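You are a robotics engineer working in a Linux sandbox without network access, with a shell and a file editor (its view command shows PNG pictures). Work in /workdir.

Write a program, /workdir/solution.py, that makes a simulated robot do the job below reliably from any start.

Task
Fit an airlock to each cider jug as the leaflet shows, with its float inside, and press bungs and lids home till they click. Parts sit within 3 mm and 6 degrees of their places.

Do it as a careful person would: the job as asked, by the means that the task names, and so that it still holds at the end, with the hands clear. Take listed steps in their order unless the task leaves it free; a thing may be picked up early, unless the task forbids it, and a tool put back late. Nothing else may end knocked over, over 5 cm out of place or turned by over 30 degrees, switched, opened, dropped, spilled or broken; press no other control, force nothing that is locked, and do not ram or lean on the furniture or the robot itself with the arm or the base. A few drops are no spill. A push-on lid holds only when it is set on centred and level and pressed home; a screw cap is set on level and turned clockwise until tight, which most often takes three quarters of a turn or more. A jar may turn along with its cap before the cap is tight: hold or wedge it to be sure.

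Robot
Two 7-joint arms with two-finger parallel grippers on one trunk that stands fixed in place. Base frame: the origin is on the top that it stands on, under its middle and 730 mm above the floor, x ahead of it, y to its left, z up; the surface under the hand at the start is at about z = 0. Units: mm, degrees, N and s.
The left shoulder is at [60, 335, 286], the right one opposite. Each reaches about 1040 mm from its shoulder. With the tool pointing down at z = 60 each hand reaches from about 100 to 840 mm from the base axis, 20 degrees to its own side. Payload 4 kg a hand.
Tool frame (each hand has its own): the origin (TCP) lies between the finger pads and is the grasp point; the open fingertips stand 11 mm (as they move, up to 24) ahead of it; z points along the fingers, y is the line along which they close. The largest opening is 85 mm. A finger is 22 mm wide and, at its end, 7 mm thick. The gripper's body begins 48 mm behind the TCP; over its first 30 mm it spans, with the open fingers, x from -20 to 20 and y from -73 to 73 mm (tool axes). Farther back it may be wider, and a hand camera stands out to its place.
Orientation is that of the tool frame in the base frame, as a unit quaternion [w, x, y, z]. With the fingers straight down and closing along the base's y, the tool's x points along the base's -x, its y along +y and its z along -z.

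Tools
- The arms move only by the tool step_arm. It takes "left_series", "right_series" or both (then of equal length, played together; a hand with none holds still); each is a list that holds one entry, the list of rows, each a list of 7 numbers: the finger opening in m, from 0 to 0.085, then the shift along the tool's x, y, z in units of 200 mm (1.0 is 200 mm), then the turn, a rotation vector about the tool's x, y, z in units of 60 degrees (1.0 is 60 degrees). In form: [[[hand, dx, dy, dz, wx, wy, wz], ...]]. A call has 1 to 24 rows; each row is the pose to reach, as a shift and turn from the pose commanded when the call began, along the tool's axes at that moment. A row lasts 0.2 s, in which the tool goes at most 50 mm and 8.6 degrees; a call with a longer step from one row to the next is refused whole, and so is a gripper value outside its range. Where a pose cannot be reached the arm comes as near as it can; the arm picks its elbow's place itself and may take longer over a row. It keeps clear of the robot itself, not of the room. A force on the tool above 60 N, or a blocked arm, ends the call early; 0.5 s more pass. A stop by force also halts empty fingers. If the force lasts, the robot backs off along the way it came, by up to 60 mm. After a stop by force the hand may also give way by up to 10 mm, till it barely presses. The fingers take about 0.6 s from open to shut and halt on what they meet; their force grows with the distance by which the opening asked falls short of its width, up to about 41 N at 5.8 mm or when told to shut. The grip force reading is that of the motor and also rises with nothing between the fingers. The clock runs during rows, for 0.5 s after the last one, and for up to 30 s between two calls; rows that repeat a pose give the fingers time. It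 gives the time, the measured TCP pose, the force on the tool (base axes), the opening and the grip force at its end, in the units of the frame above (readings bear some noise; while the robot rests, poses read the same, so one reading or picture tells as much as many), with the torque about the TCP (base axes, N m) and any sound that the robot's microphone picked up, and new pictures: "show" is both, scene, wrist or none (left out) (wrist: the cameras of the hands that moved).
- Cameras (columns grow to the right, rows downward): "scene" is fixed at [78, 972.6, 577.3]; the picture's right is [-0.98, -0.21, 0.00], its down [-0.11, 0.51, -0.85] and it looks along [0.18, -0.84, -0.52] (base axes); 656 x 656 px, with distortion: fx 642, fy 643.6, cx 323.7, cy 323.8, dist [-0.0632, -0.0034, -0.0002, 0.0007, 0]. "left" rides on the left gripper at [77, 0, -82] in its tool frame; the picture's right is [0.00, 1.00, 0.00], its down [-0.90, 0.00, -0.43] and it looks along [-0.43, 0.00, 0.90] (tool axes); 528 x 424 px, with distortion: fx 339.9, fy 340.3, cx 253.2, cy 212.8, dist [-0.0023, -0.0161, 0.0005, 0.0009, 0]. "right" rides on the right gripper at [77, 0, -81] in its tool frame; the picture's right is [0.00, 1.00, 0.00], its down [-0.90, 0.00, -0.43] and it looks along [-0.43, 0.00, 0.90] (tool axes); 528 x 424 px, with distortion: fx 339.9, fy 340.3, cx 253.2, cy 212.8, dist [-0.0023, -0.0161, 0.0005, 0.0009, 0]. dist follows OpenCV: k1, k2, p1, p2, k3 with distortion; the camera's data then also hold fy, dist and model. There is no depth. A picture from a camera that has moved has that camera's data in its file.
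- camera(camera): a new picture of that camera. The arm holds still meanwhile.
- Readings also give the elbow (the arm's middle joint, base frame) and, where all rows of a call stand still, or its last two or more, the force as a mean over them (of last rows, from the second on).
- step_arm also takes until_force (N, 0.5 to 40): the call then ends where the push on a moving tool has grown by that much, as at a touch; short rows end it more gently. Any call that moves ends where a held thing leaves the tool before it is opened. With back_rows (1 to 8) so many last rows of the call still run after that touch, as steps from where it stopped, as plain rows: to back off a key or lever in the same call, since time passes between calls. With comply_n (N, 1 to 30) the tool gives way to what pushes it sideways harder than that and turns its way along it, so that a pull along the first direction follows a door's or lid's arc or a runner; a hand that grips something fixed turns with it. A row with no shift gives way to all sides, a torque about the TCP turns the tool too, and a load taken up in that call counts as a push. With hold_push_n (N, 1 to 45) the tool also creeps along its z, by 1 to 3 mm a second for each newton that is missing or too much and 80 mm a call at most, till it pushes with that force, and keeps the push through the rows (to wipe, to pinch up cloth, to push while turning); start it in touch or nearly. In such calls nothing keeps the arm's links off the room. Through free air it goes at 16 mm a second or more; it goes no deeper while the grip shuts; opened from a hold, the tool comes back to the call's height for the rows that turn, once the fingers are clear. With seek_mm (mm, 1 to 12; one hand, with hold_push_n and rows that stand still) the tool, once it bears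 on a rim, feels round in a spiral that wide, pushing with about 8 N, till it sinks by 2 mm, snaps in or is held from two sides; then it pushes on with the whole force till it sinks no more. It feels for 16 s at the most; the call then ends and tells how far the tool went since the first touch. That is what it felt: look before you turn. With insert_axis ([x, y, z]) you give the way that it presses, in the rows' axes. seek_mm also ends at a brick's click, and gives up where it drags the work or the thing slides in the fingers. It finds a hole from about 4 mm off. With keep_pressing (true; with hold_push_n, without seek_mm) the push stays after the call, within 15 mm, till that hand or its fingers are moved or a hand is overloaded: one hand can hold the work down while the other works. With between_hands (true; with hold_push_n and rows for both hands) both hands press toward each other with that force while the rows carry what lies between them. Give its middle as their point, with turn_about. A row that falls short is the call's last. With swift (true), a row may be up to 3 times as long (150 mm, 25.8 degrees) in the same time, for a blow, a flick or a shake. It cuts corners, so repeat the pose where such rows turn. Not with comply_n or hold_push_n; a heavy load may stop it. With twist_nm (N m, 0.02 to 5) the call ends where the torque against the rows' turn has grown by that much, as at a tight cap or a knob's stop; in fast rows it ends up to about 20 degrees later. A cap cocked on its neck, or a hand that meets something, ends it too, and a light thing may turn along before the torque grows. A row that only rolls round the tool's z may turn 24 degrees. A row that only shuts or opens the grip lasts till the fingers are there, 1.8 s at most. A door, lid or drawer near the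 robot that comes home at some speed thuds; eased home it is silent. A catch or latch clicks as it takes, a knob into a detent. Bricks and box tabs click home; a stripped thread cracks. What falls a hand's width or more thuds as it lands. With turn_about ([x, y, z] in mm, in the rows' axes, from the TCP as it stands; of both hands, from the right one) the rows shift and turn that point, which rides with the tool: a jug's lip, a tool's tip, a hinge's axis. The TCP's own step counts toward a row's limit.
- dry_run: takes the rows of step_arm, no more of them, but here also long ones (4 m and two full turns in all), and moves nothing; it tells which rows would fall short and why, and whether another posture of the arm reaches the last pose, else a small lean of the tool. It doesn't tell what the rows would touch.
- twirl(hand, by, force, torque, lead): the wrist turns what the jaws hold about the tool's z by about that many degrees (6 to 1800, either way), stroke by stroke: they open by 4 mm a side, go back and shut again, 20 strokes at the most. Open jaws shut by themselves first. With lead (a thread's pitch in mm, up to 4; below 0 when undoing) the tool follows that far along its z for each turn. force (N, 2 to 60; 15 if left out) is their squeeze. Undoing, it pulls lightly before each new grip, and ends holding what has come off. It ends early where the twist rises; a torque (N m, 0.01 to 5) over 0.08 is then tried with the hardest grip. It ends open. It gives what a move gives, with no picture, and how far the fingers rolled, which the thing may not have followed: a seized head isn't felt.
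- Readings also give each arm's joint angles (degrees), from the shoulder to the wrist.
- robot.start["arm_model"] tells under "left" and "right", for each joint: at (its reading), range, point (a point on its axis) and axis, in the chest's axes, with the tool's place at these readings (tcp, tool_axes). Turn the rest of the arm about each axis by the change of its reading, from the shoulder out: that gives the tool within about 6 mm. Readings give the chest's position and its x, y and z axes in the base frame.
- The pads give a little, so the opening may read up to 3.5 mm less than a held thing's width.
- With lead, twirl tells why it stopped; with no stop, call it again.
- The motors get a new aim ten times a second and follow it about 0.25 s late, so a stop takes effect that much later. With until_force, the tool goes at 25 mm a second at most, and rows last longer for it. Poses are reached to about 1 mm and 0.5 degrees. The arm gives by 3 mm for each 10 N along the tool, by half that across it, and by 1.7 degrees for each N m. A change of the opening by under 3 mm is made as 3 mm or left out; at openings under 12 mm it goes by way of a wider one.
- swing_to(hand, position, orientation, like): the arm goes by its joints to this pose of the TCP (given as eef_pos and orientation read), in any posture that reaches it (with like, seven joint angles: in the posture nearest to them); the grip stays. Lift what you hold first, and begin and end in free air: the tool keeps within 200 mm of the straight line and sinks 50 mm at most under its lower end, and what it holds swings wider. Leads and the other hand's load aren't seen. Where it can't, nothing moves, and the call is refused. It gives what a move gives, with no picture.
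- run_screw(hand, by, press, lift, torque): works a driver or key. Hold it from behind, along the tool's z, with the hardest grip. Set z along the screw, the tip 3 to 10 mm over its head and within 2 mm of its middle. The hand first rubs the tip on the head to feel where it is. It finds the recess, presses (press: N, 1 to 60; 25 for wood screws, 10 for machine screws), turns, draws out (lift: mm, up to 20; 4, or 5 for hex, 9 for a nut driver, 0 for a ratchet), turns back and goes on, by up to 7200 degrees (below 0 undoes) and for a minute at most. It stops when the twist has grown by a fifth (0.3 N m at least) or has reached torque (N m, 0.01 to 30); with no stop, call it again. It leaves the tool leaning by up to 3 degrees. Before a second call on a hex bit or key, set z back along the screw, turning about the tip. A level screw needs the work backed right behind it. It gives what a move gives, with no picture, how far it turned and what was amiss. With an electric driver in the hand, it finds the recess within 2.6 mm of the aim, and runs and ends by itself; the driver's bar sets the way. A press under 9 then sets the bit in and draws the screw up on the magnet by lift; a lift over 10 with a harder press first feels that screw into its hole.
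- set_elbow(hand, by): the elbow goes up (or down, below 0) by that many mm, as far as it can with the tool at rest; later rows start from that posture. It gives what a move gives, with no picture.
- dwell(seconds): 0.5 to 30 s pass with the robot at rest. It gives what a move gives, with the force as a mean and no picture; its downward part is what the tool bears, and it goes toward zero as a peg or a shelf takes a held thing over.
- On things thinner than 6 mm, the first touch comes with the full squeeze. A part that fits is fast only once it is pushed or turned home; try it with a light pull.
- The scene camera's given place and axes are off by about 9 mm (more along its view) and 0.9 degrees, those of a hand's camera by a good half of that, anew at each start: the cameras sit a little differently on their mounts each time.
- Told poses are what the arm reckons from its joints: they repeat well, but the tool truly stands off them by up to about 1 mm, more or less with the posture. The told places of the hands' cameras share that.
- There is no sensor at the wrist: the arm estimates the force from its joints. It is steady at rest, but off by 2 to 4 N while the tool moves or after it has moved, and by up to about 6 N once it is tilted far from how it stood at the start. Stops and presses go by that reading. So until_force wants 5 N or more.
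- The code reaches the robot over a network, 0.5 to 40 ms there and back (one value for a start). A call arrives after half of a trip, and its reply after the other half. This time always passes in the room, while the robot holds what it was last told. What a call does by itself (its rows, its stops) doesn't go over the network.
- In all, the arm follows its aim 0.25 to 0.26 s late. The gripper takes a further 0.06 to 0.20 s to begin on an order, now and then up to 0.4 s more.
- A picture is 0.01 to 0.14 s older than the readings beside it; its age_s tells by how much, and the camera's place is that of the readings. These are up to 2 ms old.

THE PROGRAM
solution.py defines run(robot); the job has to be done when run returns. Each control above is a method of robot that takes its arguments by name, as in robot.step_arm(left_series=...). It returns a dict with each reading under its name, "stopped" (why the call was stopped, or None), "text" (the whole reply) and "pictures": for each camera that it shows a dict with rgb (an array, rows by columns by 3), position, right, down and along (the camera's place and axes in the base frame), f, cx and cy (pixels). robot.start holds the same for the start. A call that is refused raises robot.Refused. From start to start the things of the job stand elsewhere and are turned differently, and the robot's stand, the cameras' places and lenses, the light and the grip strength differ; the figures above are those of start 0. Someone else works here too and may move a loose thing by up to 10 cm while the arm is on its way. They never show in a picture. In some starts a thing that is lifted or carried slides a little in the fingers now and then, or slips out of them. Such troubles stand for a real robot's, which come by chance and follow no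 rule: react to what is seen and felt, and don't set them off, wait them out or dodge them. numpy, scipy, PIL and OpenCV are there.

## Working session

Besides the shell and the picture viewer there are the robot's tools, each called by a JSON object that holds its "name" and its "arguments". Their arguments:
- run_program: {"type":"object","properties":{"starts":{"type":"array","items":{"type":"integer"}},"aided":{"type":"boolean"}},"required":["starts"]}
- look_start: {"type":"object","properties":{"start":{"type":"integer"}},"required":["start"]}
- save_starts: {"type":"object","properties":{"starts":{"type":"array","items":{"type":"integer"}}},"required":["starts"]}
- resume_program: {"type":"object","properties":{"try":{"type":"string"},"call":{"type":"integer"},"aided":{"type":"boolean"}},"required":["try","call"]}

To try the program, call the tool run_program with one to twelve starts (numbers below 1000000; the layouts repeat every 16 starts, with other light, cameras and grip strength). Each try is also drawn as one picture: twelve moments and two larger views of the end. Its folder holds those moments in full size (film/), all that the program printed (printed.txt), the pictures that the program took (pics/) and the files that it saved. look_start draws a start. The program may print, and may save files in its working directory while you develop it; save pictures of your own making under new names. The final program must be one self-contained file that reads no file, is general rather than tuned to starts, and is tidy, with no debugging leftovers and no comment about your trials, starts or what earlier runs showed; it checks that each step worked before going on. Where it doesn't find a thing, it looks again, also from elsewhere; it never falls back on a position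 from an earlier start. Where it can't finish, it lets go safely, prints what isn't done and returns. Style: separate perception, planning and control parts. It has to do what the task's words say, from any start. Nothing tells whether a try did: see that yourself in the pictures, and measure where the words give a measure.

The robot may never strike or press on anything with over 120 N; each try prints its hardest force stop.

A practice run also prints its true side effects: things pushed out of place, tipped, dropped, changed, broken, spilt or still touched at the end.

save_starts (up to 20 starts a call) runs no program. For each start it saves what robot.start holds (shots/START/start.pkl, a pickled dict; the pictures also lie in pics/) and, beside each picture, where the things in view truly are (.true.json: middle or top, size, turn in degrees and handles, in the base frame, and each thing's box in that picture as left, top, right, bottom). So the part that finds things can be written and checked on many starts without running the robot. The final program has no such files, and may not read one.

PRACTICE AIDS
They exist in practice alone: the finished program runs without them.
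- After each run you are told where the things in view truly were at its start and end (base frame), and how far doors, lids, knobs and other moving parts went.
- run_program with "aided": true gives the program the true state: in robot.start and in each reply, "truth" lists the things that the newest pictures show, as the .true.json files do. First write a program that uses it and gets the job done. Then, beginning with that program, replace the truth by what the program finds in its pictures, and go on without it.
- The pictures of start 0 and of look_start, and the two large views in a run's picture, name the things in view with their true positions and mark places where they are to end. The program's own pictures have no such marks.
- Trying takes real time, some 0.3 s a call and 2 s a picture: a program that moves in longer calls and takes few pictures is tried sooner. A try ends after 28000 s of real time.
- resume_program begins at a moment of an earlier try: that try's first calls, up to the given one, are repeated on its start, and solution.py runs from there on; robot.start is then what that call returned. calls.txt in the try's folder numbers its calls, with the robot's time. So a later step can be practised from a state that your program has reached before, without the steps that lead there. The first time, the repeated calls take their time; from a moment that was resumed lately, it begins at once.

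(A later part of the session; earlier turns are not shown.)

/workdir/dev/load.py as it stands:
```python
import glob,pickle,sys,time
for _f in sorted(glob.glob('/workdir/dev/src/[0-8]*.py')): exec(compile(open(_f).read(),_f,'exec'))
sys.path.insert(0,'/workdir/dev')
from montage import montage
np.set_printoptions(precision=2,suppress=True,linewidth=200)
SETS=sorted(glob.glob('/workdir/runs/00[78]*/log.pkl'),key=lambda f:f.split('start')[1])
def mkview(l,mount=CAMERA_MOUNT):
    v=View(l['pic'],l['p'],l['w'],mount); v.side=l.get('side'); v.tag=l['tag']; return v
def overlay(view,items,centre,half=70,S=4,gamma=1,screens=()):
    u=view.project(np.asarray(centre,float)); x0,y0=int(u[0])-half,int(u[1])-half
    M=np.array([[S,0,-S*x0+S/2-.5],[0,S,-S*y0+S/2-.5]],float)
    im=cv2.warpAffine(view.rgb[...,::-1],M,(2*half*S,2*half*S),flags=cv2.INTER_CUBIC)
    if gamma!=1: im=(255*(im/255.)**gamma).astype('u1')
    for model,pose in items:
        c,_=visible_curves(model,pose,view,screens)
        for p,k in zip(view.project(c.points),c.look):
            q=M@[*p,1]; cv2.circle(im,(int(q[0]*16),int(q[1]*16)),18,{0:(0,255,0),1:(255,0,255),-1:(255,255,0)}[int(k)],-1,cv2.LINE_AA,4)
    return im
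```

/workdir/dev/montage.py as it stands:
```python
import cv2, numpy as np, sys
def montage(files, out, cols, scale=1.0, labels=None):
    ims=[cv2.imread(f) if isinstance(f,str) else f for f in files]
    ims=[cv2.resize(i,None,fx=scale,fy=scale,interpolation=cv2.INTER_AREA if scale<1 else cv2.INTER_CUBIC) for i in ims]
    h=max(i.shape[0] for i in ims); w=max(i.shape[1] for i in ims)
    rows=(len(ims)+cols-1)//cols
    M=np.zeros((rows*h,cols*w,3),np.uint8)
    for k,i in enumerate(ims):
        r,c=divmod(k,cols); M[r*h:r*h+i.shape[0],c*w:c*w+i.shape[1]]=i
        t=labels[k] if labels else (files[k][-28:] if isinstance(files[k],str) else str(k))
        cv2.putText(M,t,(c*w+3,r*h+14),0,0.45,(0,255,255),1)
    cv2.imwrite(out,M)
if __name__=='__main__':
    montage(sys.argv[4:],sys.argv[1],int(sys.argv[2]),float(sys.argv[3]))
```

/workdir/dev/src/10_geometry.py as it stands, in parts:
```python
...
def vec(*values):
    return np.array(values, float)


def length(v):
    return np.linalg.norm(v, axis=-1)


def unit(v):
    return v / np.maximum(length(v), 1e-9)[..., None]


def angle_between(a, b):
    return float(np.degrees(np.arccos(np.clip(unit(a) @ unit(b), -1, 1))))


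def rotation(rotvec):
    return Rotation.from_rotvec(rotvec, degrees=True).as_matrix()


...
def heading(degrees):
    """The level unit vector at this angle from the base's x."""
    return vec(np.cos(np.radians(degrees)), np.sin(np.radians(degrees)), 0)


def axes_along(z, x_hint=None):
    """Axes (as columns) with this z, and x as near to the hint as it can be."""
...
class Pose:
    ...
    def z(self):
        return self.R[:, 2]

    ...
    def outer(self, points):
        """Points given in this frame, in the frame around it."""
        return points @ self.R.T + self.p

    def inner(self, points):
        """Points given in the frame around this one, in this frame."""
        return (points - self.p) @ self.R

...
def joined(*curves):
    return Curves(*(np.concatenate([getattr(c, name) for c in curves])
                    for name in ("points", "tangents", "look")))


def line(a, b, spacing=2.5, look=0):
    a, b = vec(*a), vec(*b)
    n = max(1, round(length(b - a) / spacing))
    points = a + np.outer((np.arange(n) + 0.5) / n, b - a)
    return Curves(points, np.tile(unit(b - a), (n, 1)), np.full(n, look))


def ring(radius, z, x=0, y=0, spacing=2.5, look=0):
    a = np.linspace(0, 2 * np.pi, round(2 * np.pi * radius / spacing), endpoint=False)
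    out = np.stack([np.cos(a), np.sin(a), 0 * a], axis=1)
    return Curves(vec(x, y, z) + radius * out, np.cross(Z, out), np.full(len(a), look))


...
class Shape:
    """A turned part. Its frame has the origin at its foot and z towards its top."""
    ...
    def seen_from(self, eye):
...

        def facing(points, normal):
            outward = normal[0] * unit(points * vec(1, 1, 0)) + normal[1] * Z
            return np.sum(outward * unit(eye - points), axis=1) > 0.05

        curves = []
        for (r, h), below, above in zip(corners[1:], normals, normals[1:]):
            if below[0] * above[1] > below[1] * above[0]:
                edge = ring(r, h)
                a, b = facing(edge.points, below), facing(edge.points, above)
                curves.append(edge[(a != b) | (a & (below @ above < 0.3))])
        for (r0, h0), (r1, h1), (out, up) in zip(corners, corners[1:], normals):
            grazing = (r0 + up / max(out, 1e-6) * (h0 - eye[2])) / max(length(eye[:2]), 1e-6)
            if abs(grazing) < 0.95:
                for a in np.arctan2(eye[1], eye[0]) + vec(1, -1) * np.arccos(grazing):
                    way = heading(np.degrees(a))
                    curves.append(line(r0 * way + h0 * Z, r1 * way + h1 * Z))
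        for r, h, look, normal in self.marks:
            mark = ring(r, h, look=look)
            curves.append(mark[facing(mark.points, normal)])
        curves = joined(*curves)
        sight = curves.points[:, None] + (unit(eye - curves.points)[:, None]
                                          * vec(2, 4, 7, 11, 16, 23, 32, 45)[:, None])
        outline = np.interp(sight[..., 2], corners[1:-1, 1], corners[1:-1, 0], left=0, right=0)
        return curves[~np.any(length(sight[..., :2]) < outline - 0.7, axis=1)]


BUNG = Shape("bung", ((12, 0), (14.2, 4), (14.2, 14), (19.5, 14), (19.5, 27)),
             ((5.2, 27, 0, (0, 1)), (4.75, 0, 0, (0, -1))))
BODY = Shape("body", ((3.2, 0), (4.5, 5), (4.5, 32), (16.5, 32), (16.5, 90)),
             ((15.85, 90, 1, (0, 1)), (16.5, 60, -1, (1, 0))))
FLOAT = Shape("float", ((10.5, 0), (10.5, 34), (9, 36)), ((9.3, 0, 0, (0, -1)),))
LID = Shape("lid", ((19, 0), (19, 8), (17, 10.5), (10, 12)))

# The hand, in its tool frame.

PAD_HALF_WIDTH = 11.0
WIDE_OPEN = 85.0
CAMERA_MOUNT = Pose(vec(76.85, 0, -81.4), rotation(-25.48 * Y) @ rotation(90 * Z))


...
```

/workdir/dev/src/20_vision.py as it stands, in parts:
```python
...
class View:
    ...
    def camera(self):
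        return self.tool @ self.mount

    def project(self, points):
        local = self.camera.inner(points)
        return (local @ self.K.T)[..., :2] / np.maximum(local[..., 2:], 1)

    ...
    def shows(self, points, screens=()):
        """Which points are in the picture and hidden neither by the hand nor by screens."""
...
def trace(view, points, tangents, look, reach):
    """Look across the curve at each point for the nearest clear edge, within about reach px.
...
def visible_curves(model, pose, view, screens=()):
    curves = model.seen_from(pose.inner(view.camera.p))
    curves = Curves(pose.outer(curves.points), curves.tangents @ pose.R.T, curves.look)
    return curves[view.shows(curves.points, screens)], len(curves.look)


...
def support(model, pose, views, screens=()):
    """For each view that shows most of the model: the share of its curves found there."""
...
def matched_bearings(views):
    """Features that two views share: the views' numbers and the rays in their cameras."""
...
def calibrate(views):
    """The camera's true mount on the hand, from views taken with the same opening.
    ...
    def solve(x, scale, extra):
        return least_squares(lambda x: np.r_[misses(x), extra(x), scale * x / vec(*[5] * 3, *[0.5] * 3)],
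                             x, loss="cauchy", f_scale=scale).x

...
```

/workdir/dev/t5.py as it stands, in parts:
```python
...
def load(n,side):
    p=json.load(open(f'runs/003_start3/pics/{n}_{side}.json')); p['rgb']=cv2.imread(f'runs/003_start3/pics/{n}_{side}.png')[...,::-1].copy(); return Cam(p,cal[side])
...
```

View /workdir/dev/m0.png

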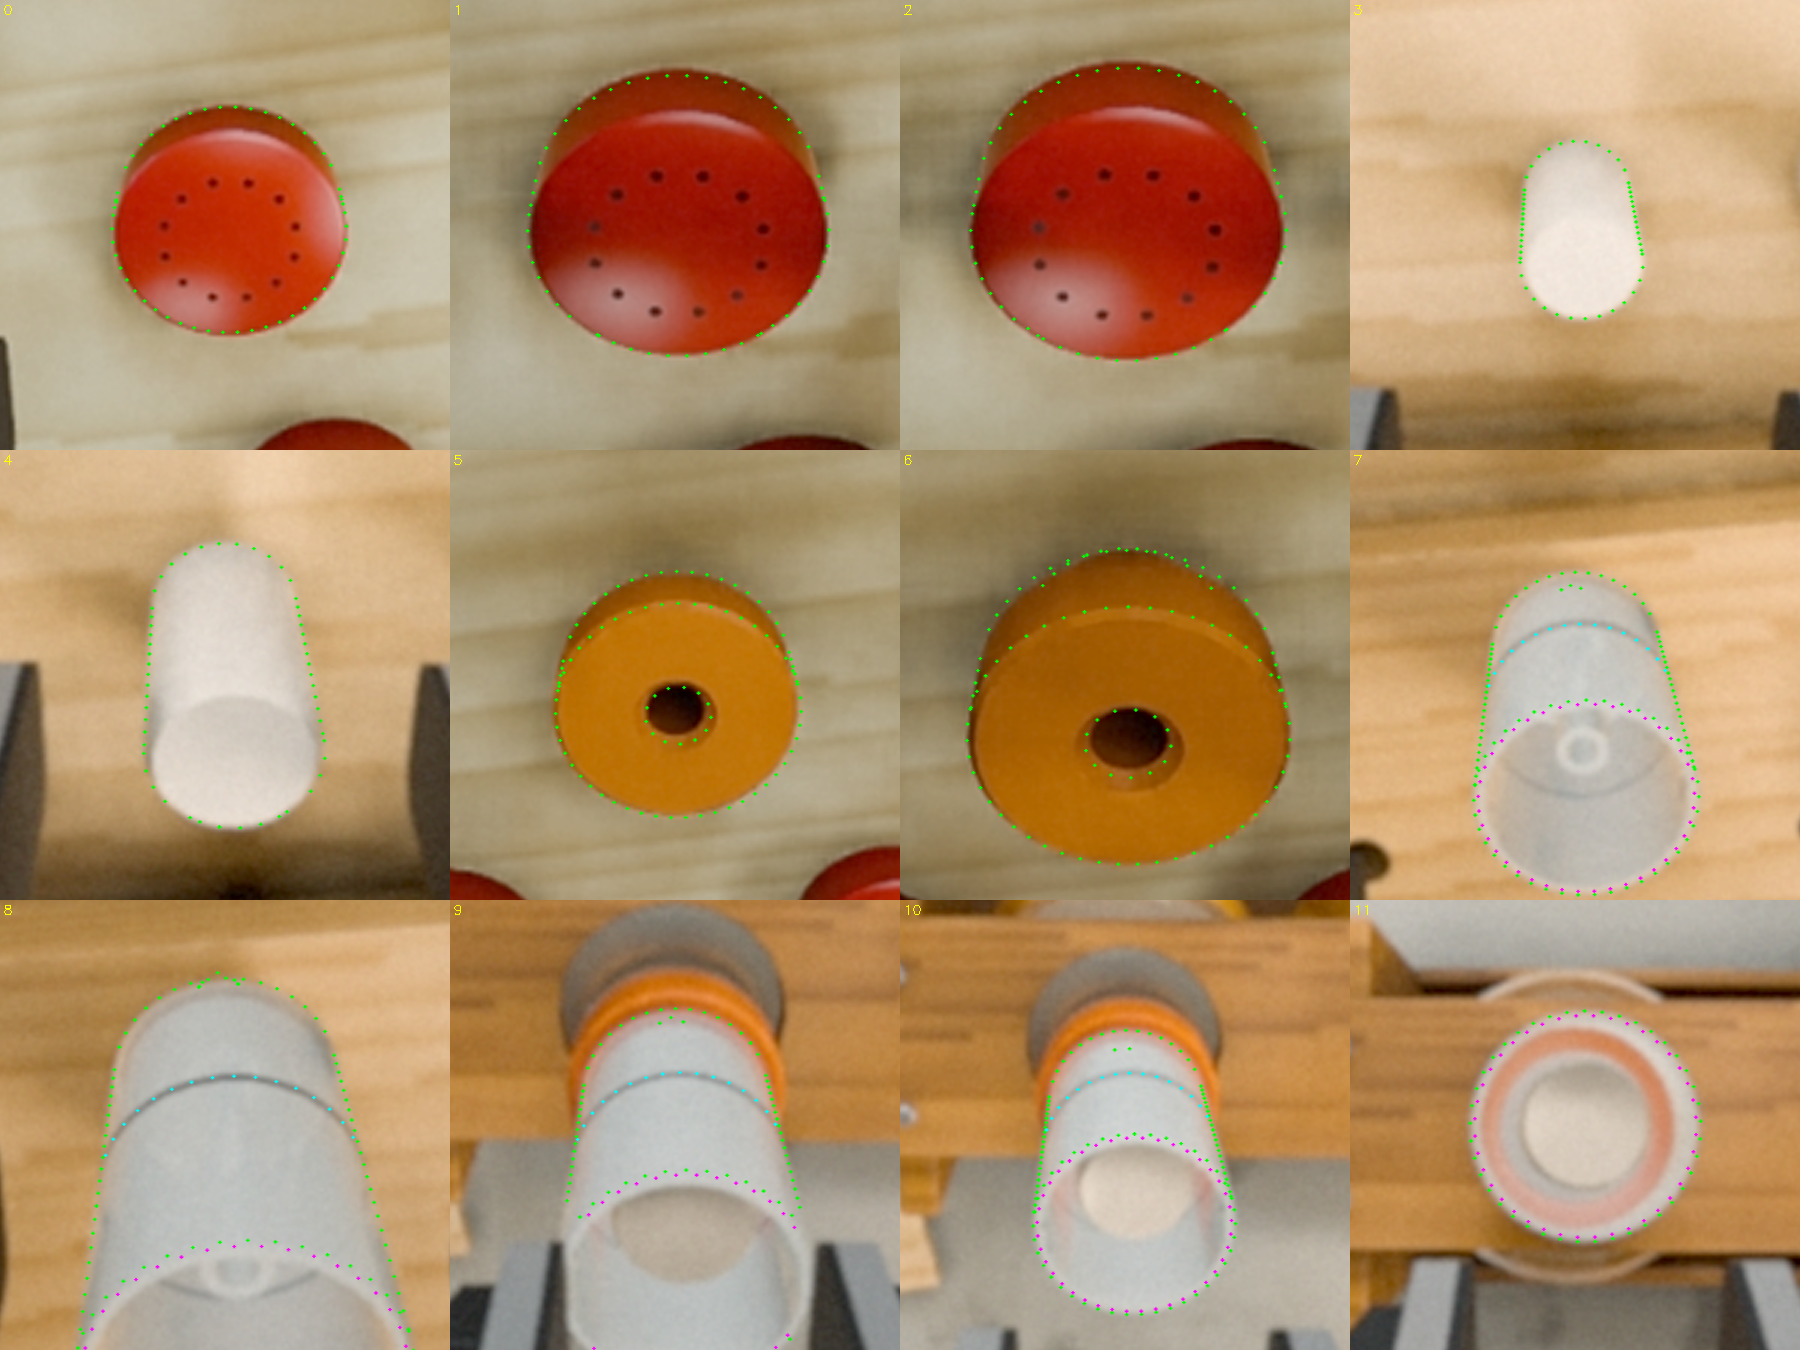

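```bash
cd /workdir; python - <<'E'
s=open('dev/src/10_geometry.py').read()
i=s.index('BUNG = '); j=s.index('# The hand, in')
s=s[:i]+'''BUNG = Shape("bung", ((12, 0), (14.2, 4), (14.2, 14), (19.5, 14), (19.5, 26), (18.7, 27)),
             ((4.75, 25, 0, (0, 1)), (4.75, 0, 0, (0, -1))))
BODY = Shape("body", ((3.2, 0), (4.5, 5), (4.5, 32), (16.5, 32), (16.5, 90)),
             ((15.75, 90, 1, (0, 1)), (16.5, 60, -1, (1, 0))))
FLOAT = Shape("float", ((10.5, 0), (10.5, 35), (9.5, 36)), ((9.3, 0, 0, (0, -1)),))
LID = Shape("lid", ((19, 0), (19, 12)))

'''+s[j:]
s=s.replace("(a != b) | (a & (below @ above < 0.3))","(a != b) | (a & (below @ above < 0.3))")
open('dev/src/10_geometry.py','w').write(s)
E
cat >> dev/load.py <<'E'
import os
def loadset(f):
    D=pickle.load(open(f,'rb')); cf=f.replace('log.pkl','mount.pkl')
    if not os.path.exists(cf):
        M={s:calibrate([mkview(l) for l in D['log'] if l['side']==s and l['tag']=='survey']) for s in ('left','right')}
        pickle.dump({s:(m.p,m.R) for s,m in M.items()},open(cf,'wb'))
    M={s:Pose(*x) for s,x in pickle.load(open(cf,'rb')).items()}
    return [mkview(l,M[l['side']]) for l in D['log']],D['truth']
NAMES={'bung':'bored bung','body':'airlock body','float':'airlock float','lid':'airlock lid'}
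E
cat > dev/t12.py <<'E'
exec(open('/workdir/dev/load.py').read())
from collections import defaultdict
R=defaultdict(list); E=defaultdict(list)
for f in SETS:
    V,T=loadset(f)
    for sh in (BUNG,BODY,FLOAT,LID):
        for t in T:
            if t['name']!=NAMES[sh.name] or t['tilt']>0: continue
            p=Pose(vec(*t['centre'][:2],t['foot_top_z'][0]))
            for side in ('left','right'):
                W=[v for v in V if v.side==side and v.shows(p.outer(sh.middle)) and length(v.camera.p-p.p)<480]
                if len(W)<3: continue
                q=fit(sh,p,W,(3,3,3,.1,.1,0),pivot=sh.middle,reach=3); E[sh.name,side].append(np.r_[q.p-p.p,support(sh,q,W).mean()])
                for v in W:
                    c,_=visible_curves(sh,q,v)
                    if len(c.look)<10: continue
                    n,o,cl=trace(v,c.points,c.tangents,c.look,1.0)
                    loc=q.inner(c.points); out=unit(loc*vec(1,1,0))
                    gr=np.sum((v.project(c.points+.1*out)-v.project(c.points))*n,1)/.1; gz=np.sum((v.project(c.points+.1*Z)-v.project(c.points))*n,1)/.1
                    for k in range(len(o)):
                        key=(sh.name,round(length(loc[k,:2]),2),round(loc[k,2],2) if abs(c.tangents[k,2])<.1 else -1,int(c.look[k]))
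                        if key[2]==-1: key=(sh.name,round(key[1]),-1,0)
                        R[key].append((gr[k],gz[k],o[k],cl[k]))
for k in sorted(E): a=np.array(E[k]); print(k,len(a),a.mean(0),a.std(0),'min sup',a[:,3].min().round(2))
for k in sorted(R):
    a=np.array(R[k]); w=a[:,3]/(1+a[:,2]**2)**2
    if len(a)>100: x=np.linalg.solve((a[:,:2].T*w)@a[:,:2]+np.eye(2),(a[:,:2].T*w)@a[:,2]); print(k,len(a),'dr,dz',x,'hit',np.mean(a[:,3]*np.exp(-.5*(a[:,2]/.8)**2)).round(2))
E
time python dev/t12.py
```

```text
('body', 'left') 29 [ 0.11 -0.06  0.23  0.6 ] [0.37 0.54 0.36 0.07] min sup 0.36
('bung', 'right') 31 [-0.16 -0.08 -0.15  0.78] [0.38 0.53 0.52 0.05] min sup 0.65
('float', 'left') 35 [ 0.02  0.03 -0.41  0.68] [0.38 0.43 0.52 0.09] min sup 0.48
('lid', 'right') 33 [-0.1  -0.04 -0.66  0.77] [0.54 0.52 0.56 0.04] min sup 0.67
('body', np.float64(3.2), np.float64(0.0), 0) 235 dr,dz [-0.04  0.32] hit 0.33
('body', 4, -1, 0) 655 dr,dz [0.09 0.07] hit 0.32
('body', np.float64(4.5), np.float64(5.0), 0) 117 dr,dz [ 0.02 -0.17] hit 0.4
('body', np.float64(15.75), np.float64(90.0), 1) 8099 dr,dz [-0.19 -0.06] hit 0.58
('body', 16, -1, 0) 9521 dr,dz [-0.04  0.27] hit 0.68
('body', np.float64(16.5), np.float64(32.0), 0) 3366 dr,dz [0.04 0.74] hit 0.65
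('body', np.float64(16.5), np.float64(60.0), -1) 3372 dr,dz [-0.06  0.02] hit 0.6
('body', np.float64(16.5), np.float64(90.0), 0) 8302 dr,dz [-0.02 -0.09] hit 0.53
('bung', np.float64(14.2), np.float64(4.0), 0) 561 dr,dz [0.73 1.63] hit 0.69
('bung', np.float64(18.7), np.float64(27.0), 0) 177 dr,dz [ 0.19 -0.47] hit 0.91
('bung', np.float64(19.5), np.float64(14.0), 0) 2588 dr,dz [-0.42 -0.16] hit 0.63
('bung', np.float64(19.5), np.float64(26.0), 0) 4156 dr,dz [-0.1  -0.07] hit 0.86
('bung', 20, -1, 0) 1402 dr,dz [-0.13 -0.  ] hit 0.84
('float', 10, -1, 0) 6084 dr,dz [-0.01  0.18] hit 0.67
('float', np.float64(10.5), np.float64(0.0), 0) 2306 dr,dz [-0.11  0.18] hit 0.6
('float', np.float64(10.5), np.float64(35.0), 0) 3207 dr,dz [-0.14  0.12] hit 0.78
('lid', 19, -1, 0) 1705 dr,dz [-0.  0.] hit 0.86
('lid', np.float64(19.0), np.float64(-0.0), 0) 3112 dr,dz [-0.17  0.55] hit 0.77
('lid', np.float64(19.0), np.float64(12.0), 0) 8244 dr,dz [ 0.13 -0.46] hit 0.75
real	0m28.998s
user	0m40.804s
sys	0m0.743s
```

```bash
cd /workdir; python - <<'E'
s=open('dev/src/10_geometry.py').read()
s=s.replace('((19, 0), (19, 12)))','((19, 0), (19, 11), (18, 12)))').replace("(4.5, 32), (16.5, 32)","(4.5, 32.5), (16.5, 32.5)").replace("15.75, 90","15.6, 90")
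open('dev/src/10_geometry.py','w').write(s)
E
cat > dev/t13.py <<'E'
exec(open('/workdir/dev/load.py').read())
ims=[];lab=[]
for f in SETS:
    V,T=loadset(f)
    for sh in (BUNG,FLOAT,LID):
        for t in T:
            if t['name']!=NAMES[sh.name] or t['tilt']<5: continue
            c=vec(*t['centre']); W=sorted([v for v in V if v.shows(c)],key=lambda v:length(v.camera.p-c))[:5]
            res=[]
            for a in range(0,360,30):
                ax=np.cos(np.radians(t['tilt']))*Z+np.sin(np.radians(t['tilt']))*heading(a)
                p=Pose(c-ax*sh.height/2,axes_along(ax)); q=fit(sh,p,W,(3,3,3,10,10,0),axes=p.R,pivot=sh.middle,reach=3)
                res.append((support(sh,q,W).mean(),a,q))
            res.sort(key=lambda r:-r[0]); q=res[0][2]
            print(f[-12:-8],sh.name,t['tilt'],t['yaw'],q.outer(sh.middle)-c,'tilt %.1f az %.0f'%(angle_between(q.z,Z),np.degrees(np.arctan2(q.z[1],q.z[0]))),[(round(float(r[0]),2),round(angle_between(r[2].z,q.z))) for r in res[:7]])
            ims.append(overlay(W[0],[(sh,q)],c,36,5,.7)); lab.append(f[-12:-8])
montage(ims,'dev/m0.png',5,1,lab)
E
time python dev/t13.py
```

```text
rt18 bung 63 -62.0 [ 0.12  0.02 -0.77] tilt 64.1 az -176 [(0.79, 0), (0.36, 9), (0.34, 109), (0.33, 93), (0.3, 103), (0.28, 128), (0.28, 116)]
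rt18 lid 24 35.0 [-0.52  0.49  0.91] tilt 24.1 az -87 [(0.93, 0), (0.93, 0), (0.92, 0), (0.92, 0), (0.92, 0), (0.61, 42), (0.61, 36)]
rt19 bung 63 131.0 [0.05 0.39 0.38] tilt 64.1 az -80 [(0.74, 0), (0.74, 0), (0.32, 98), (0.31, 68), (0.3, 50), (0.26, 109), (0.24, 124)]
rt19 float 90 90.0 [-0.88  0.34  0.47] tilt 88.0 az 180 [(0.75, 0), (0.74, 176), (0.29, 25), (0.27, 153), (0.24, 24), (0.24, 154), (0.19, 126)]
rt20 lid 20 23.0 [-0.45 -0.61  0.12] tilt 19.7 az -57 [(0.92, 0), (0.92, 1), (0.92, 0), (0.92, 0), (0.92, 1), (0.91, 2), (0.66, 33)]
rt21 lid 25 -20.0 [-0.38  0.87  0.2 ] tilt 25.2 az -86 [(0.91, 0), (0.91, 0), (0.91, 0), (0.9, 1), (0.9, 1), (0.63, 40), (0.62, 35)]
rt22 bung 63 -22.0 [-0.56 -0.19  0.71] tilt 63.6 az -87 [(0.72, 0), (0.44, 8), (0.3, 16), (0.3, 101), (0.28, 106), (0.26, 78), (0.25, 117)]
rt23 bung 62 5.0 [ 0.12 -0.34 -0.26] tilt 62.4 az -110 [(0.73, 0), (0.72, 1), (0.36, 69), (0.29, 52), (0.28, 90), (0.24, 30), (0.24, 58)]
rt23 lid 27 77.0 [-0.39 -0.51 -0.44] tilt 26.9 az 88 [(0.87, 0), (0.87, 0), (0.87, 0), (0.63, 14), (0.62, 40), (0.61, 33), (0.6, 40)]
rt28 float 90 -113.0 [ 0.48 -0.16  0.18] tilt 90.0 az -22 [(0.8, 0), (0.77, 0), (0.74, 177), (0.74, 177), (0.21, 105), (0.21, 148), (0.2, 130)]
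rt29 float 90 86.0 [0.32 0.09 0.36] tilt 87.6 az -4 [(0.65, 0), (0.62, 175), (0.34, 15), (0.31, 166), (0.23, 155), (0.23, 25), (0.19, 61)]
rt30 bung 63 62.0 [-0.29 -0.61 -1.15] tilt 64.2 az 93 [(0.64, 0), (0.29, 13), (0.27, 106), (0.25, 118), (0.25, 56), (0.25, 131), (0.22, 98)]
rt30 bung 62 -48.0 [ 0.08 -0.89 -0.85] tilt 63.0 az -164 [(0.72, 0), (0.72, 0), (0.33, 98), (0.29, 111), (0.27, 87), (0.27, 110), (0.27, 125)]
rt30 float 90 -87.0 [-0.03 -0.84 -0.06] tilt 87.6 az 3 [(0.68, 0), (0.67, 178), (0.44, 8), (0.39, 169), (0.26, 153), (0.26, 29), (0.21, 51)]
rt31 bung 63 -175.0 [ 0.47  0.48 -0.37] tilt 63.1 az -91 [(0.69, 0), (0.49, 8), (0.45, 9), (0.32, 106), (0.32, 76), (0.32, 60), (0.28, 110)]
real	0m13.290s
user	0m14.831s
sys	0m0.386s
```

View /workdir/dev/m0.png

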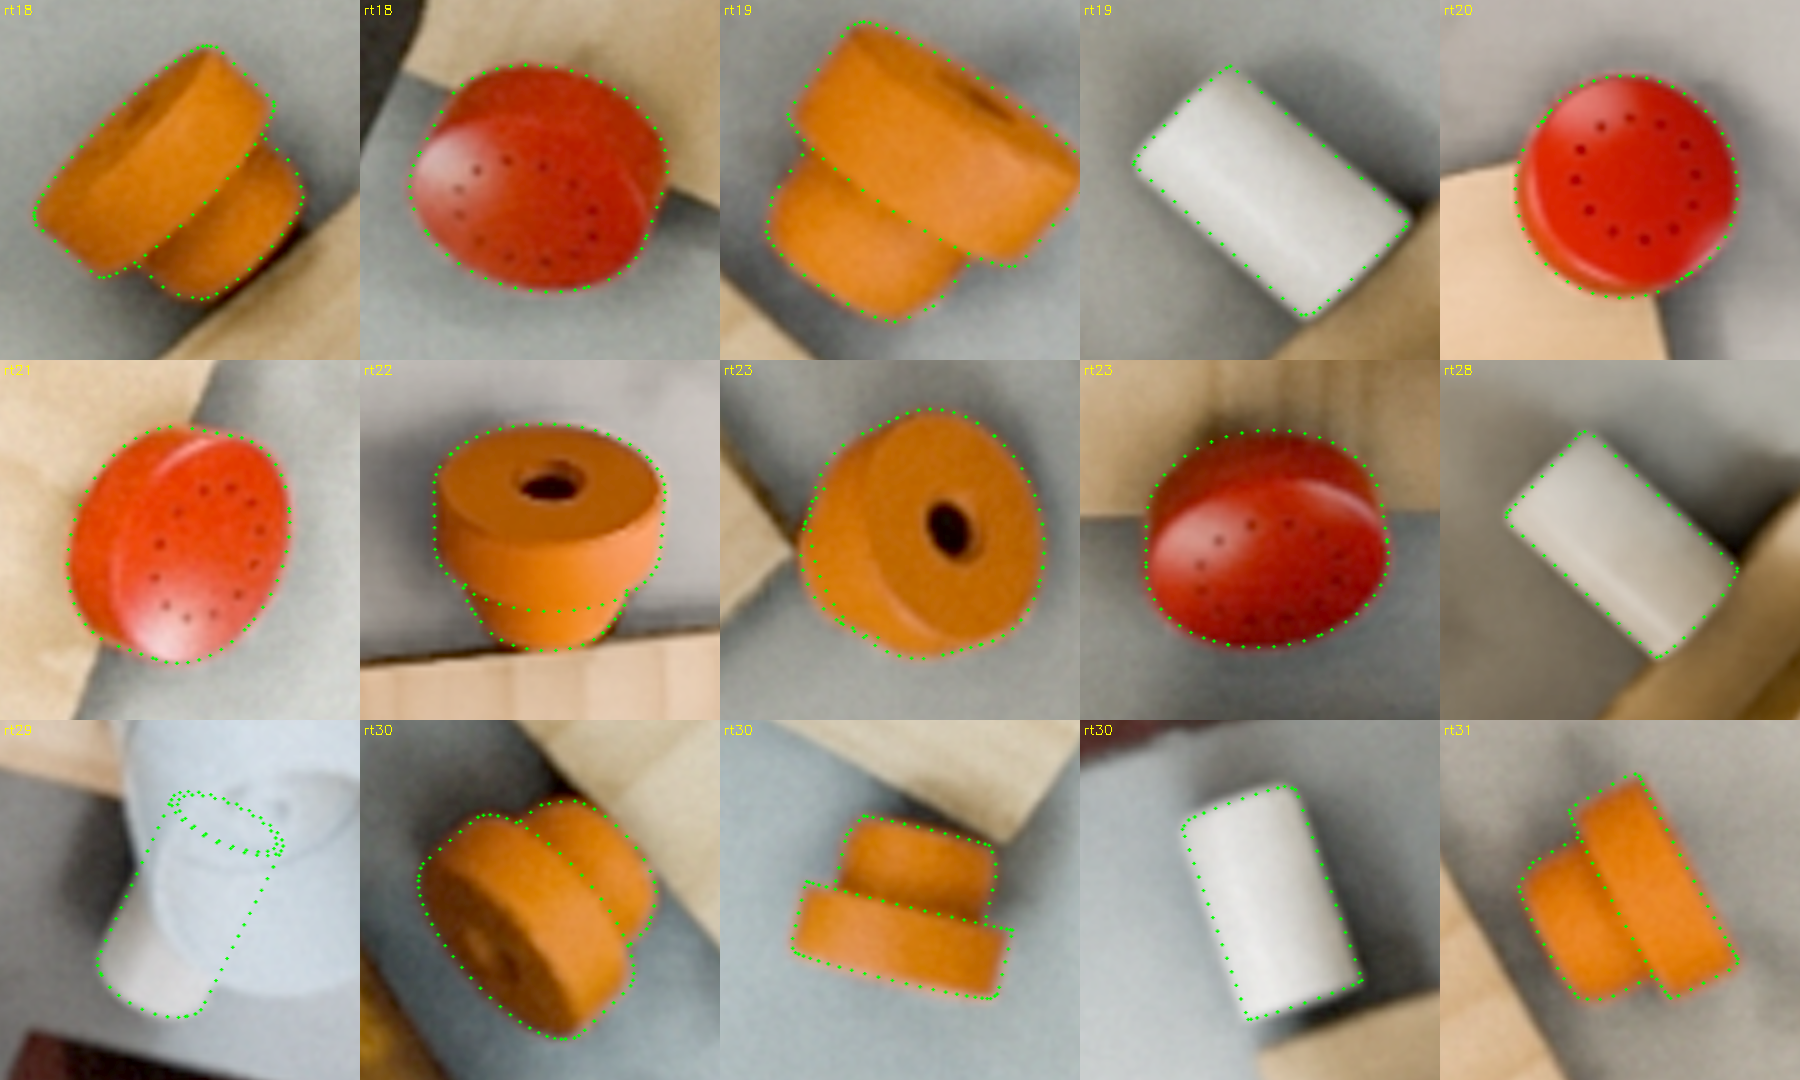

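```bash
cd /workdir; python - <<'E'
s=open('dev/src/10_geometry.py').read()
i=s.index('        for r, h, look, normal in self.marks:'); j=s.index('# The hand, in')
s=s[:i]+'''        curves = joined(*curves)
        sight = curves.points[:, None] + (unit(eye - curves.points)[:, None]
                                          * vec(2, 4, 7, 11, 16, 23, 32, 45)[:, None])
        outline = np.interp(sight[..., 2], corners[1:-1, 1], corners[1:-1, 0], left=0, right=0)
        curves = [curves[~np.any(length(sight[..., :2]) < outline - 0.7, axis=1)]]
        for r, h, look, normal in self.marks:
            mark = ring(r, h, look=look)
            curves.append(mark[facing(mark.points, normal, 0.25)])
        return joined(*curves)


UP, DOWN, OUT = (0, 1), (0, -1), (1, 0)
BUNG = Shape("bung", ((12, 0), (14.2, 4), (14.2, 14), (19.3, 14), (19.3, 26), (18.5, 27)),
             ((4.75, 25.3, 0, UP), (4.75, 0, 0, DOWN), (19.3, 26, 0, OUT)))
BODY = Shape("body", ((3.2, 0), (4.5, 5), (4.5, 32.5), (16.5, 32.5), (16.5, 90)),
             ((15.6, 90, 1, UP), (16.5, 60, -1, OUT)))
FLOAT = Shape("float", ((10.5, 0), (10.5, 35), (9.5, 36)), ((9.3, 0, 0, DOWN),))
LID = Shape("lid", ((19, 0), (19, 11), (18, 12)), ((19, 11, 0, OUT), (17.2, 0, 0, DOWN)))

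'''+s[j:]
s=s.replace("def facing(points, normal):","def facing(points, normal, least=0.05):").replace("axis=1) > 0.05","axis=1) > least")
open('dev/src/10_geometry.py','w').write(s)
E
cat >> dev/load.py <<'E'
def composite(V,pose,w,h,res,how='median'):
    ims=[]
    xs=(np.arange(int(w/res))+.5)*res-w/2; ys=(np.arange(int(h/res))+.5)*res-h/2
    P=pose.outer(np.stack([*np.meshgrid(xs,-ys),np.zeros((len(ys),len(xs)))],-1))
    for v in V:
        ok=v.shows(P); 
        if ok.mean()<.02: continue
        u=v.project(P).astype('f4'); im=cv2.remap(v.rgb,u[...,0],u[...,1],cv2.INTER_CUBIC).astype('f4'); im[~ok]=np.nan; ims.append(im)
    import warnings; warnings.simplefilter('ignore')
    im=np.nan_to_num((np.nanmedian if how=='median' else np.nanmean)(ims,0)).astype('u1')[...,::-1].copy()
    return im
def ticks(im,w,h,res,step=10):
    for x in np.arange(-np.floor(w/2/step)*step,w/2,step):
        u=int((x+w/2)/res); L=3 if x%50 else 8; cv2.line(im,(u,im.shape[0]//2-L),(u,im.shape[0]//2+L),(0,255,0),1)
    for y in np.arange(-np.floor(h/2/step)*step,h/2,step):
        v=int((y+h/2)/res); L=3 if y%50 else 8; cv2.line(im,(im.shape[1]//2-L,v),(im.shape[1]//2+L,v),(0,255,0),1)
    return im
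def tpose(T,name,z=0):
    t=[t for t in T if t['name']==name][0]; return Pose(vec(*t['centre'][:2],z),rotation(t['yaw']*Z))
E
cat > dev/t14.py <<'E'
exec(open('/workdir/dev/load.py').read())
V,T=loadset(SETS[3])
ims=[]
for z in (9,45): ims.append(ticks(composite(V,tpose(T,'airlock board',z),300,300,.5),300,300,.5))
ims.append(ticks(composite(V,tpose(T,'airlock leaflet',0),500,500,500/600),500,500,500/600))
ims.append(ticks(composite(V,tpose(T,'airlock leaflet',265),500,500,500/600),500,500,500/600))
for z in (0,113): ims.append(ticks(composite(V,Pose(vec(450,600,z)),600,600,1),600,600,1))
montage(ims,'dev/m0.png',3,1)
E
time python dev/t14.py
```

```text
real	0m36.572s
user	0m34.560s
sys	0m2.472s
```

View /workdir/dev/m0.png

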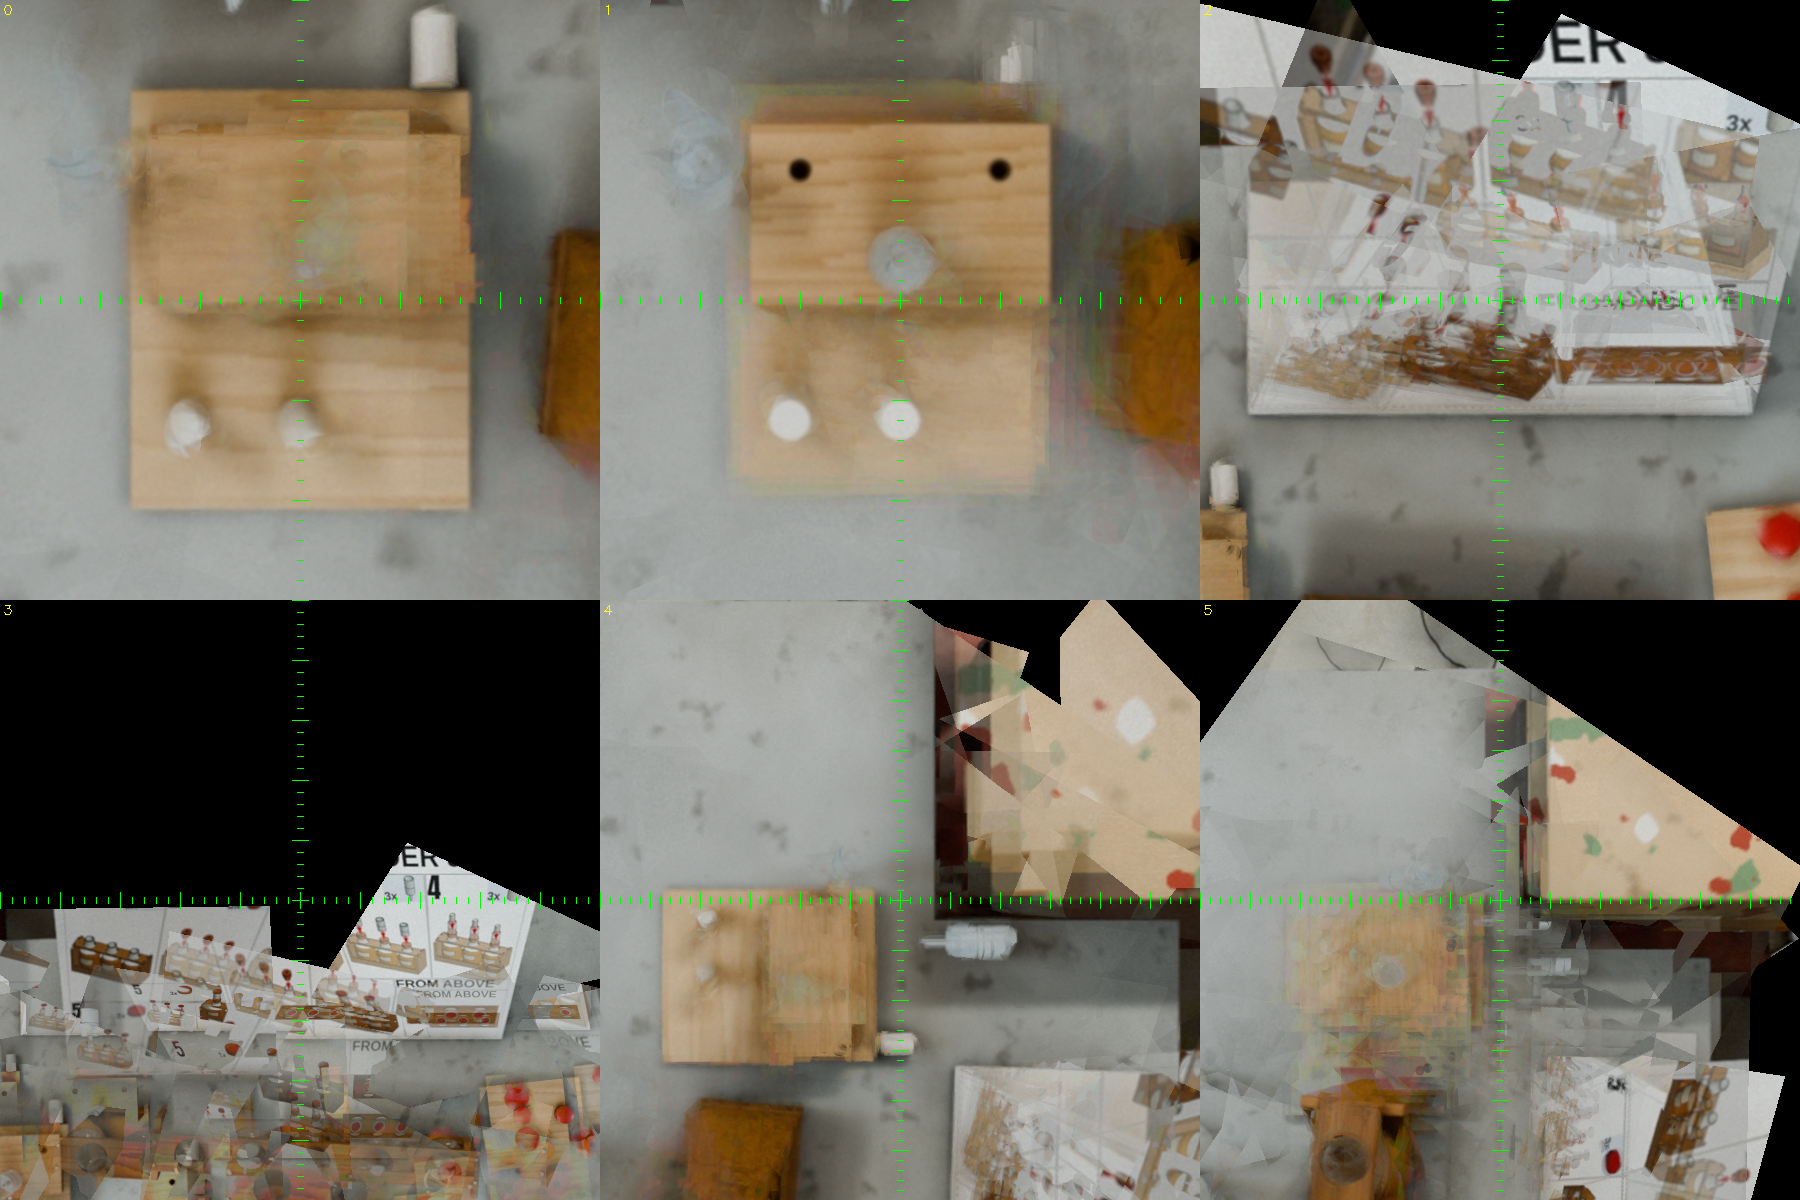

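```bash
cd /workdir; cat > dev/t15.py <<'E'
exec(open('/workdir/dev/load.py').read())
for f in SETS[:13]:
    V,T=loadset(f)
    i,j,a,b=matched_bearings(V); C=[v.camera for v in V]; P=np.array([c.p for c in C]); R=np.array([c.R for c in C])
    a=np.einsum('nij,nj->ni',R[i],a); b=np.einsum('nij,nj->ni',R[j],b); n=np.cross(a,b); s=np.sum(np.cross(P[j]-P[i],b)*n,1)/np.sum(n*n,1)
    Xp=P[i]+a*s[:,None]; ok=(length(n)>.2)&(np.abs(np.sum((P[j]-P[i])*unit(n),1))<1)&(s>50); Xp=Xp[ok]
    L=tpose(T,'airlock leaflet').inner(Xp); m=(np.abs(L[:,0])<215)&(np.abs(L[:,1])<100)&(L[:,2]>20)
    x=least_squares(lambda x:L[m,1]-x[0]-x[1]*L[m,2],[-95,.5],loss='cauchy').x
    B=Xp[(Xp[:,2]>60)&(Xp[:,2]<200)&(Xp[:,0]>450)&(L[:,0]<-230)]
    Tb=Xp[np.abs(Xp[:,2])<4]
    print(f[-12:-8],m.sum(),x,L[m,2].max().round(),'bench',len(B),np.percentile(B[:,2],[25,50,75]) if len(B) else '',B[:,:2].min(0) if len(B) else '','table',len(Tb),np.median(Tb[:,2]).round(2),Tb.min(0),Tb.max(0))
E
time python dev/t15.py
```

```text
rt16 233 [-97.53   0.57] 231.0 bench 45 [109.24 109.76 110.12] [456.1  571.15] table 1065 -0.14 [ -74.61 -454.24   -3.97] [664.45 816.42   3.93]
rt17 197 [-100.42    0.58] 222.0 bench 26 [109.42 110.41 111.14] [499.48 601.05] table 1258 0.34 [  -7.16 -420.13   -3.95] [711.84 882.84   3.97]
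rt18 238 [-98.34   0.57] 221.0 bench 11 [ 84.89 109.65 110.33] [499.87 599.24] table 1553 0.2 [ -44.85 -420.94   -3.99] [713.77 878.46   3.99]
rt19 283 [-100.      0.58] 232.0 bench 17 [101.75 109.58 110.49] [486.39 596.71] table 1166 0.37 [ -23.76 -411.4    -3.95] [724.73 862.28   3.97]
rt20 116 [-98.46   0.58] 245.0 bench 95 [108.94 109.73 110.65] [452.81 558.95] table 2332 0.13 [ -74.76 -464.55   -3.96] [637.6  847.88   3.98]
rt21 127 [-98.73   0.57] 259.0 bench 48 [108.91 109.92 110.66] [450.3  611.96] table 1198 -0.0 [ -54.92 -400.99   -3.95] [628.05 862.79   3.99]
rt22 309 [-100.64    0.58] 347.0 bench 3 [110.08 112.07 112.26] [540.97 642.04] table 1179 1.65 [ -59.41 -405.73   -3.96] [712.37 862.11   3.99]
rt23 370 [-98.69   0.57] 232.0 bench 373 [109.48 110.04 110.66] [450.28 253.97] table 1169 -0.12 [ -69.79 -636.96   -3.98] [636.77 534.91   3.91]
rt25 298 [-100.89    0.58] 220.0 bench 39 [108.35 109.07 109.66] [509.63 563.22] table 1350 -0.16 [  -3.38 -455.27   -3.97] [677.93 831.96   3.99]
rt28 188 [-98.91   0.57] 189.0 bench 380 [109.82 110.42 111.09] [450.58 261.1 ] table 1186 0.27 [ -51.88 -676.27   -3.82] [663.08 533.63   4.  ]
rt29 168 [-98.94   0.58] 260.0 bench 34 [108.89 109.54 110.14] [453.94 603.69] table 871 -0.06 [ -70.32 -406.1    -3.91] [612.27 847.35   3.98]
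rt30 357 [-101.41    0.59] 190.0 bench 42 [108.76 109.27 110.23] [502.62 599.04] table 1238 -0.45 [ -23.08 -417.53   -3.97] [713.02 862.86   3.99]
rt31 96 [-100.46    0.58] 254.0 bench 41 [110.1  110.8  111.46] [450.27 599.52] table 1015 0.41 [ -73.24 -411.59   -3.97] [663.42 859.67   4.  ]
real	0m29.235s
user	0m50.023s
sys	0m1.092s
```

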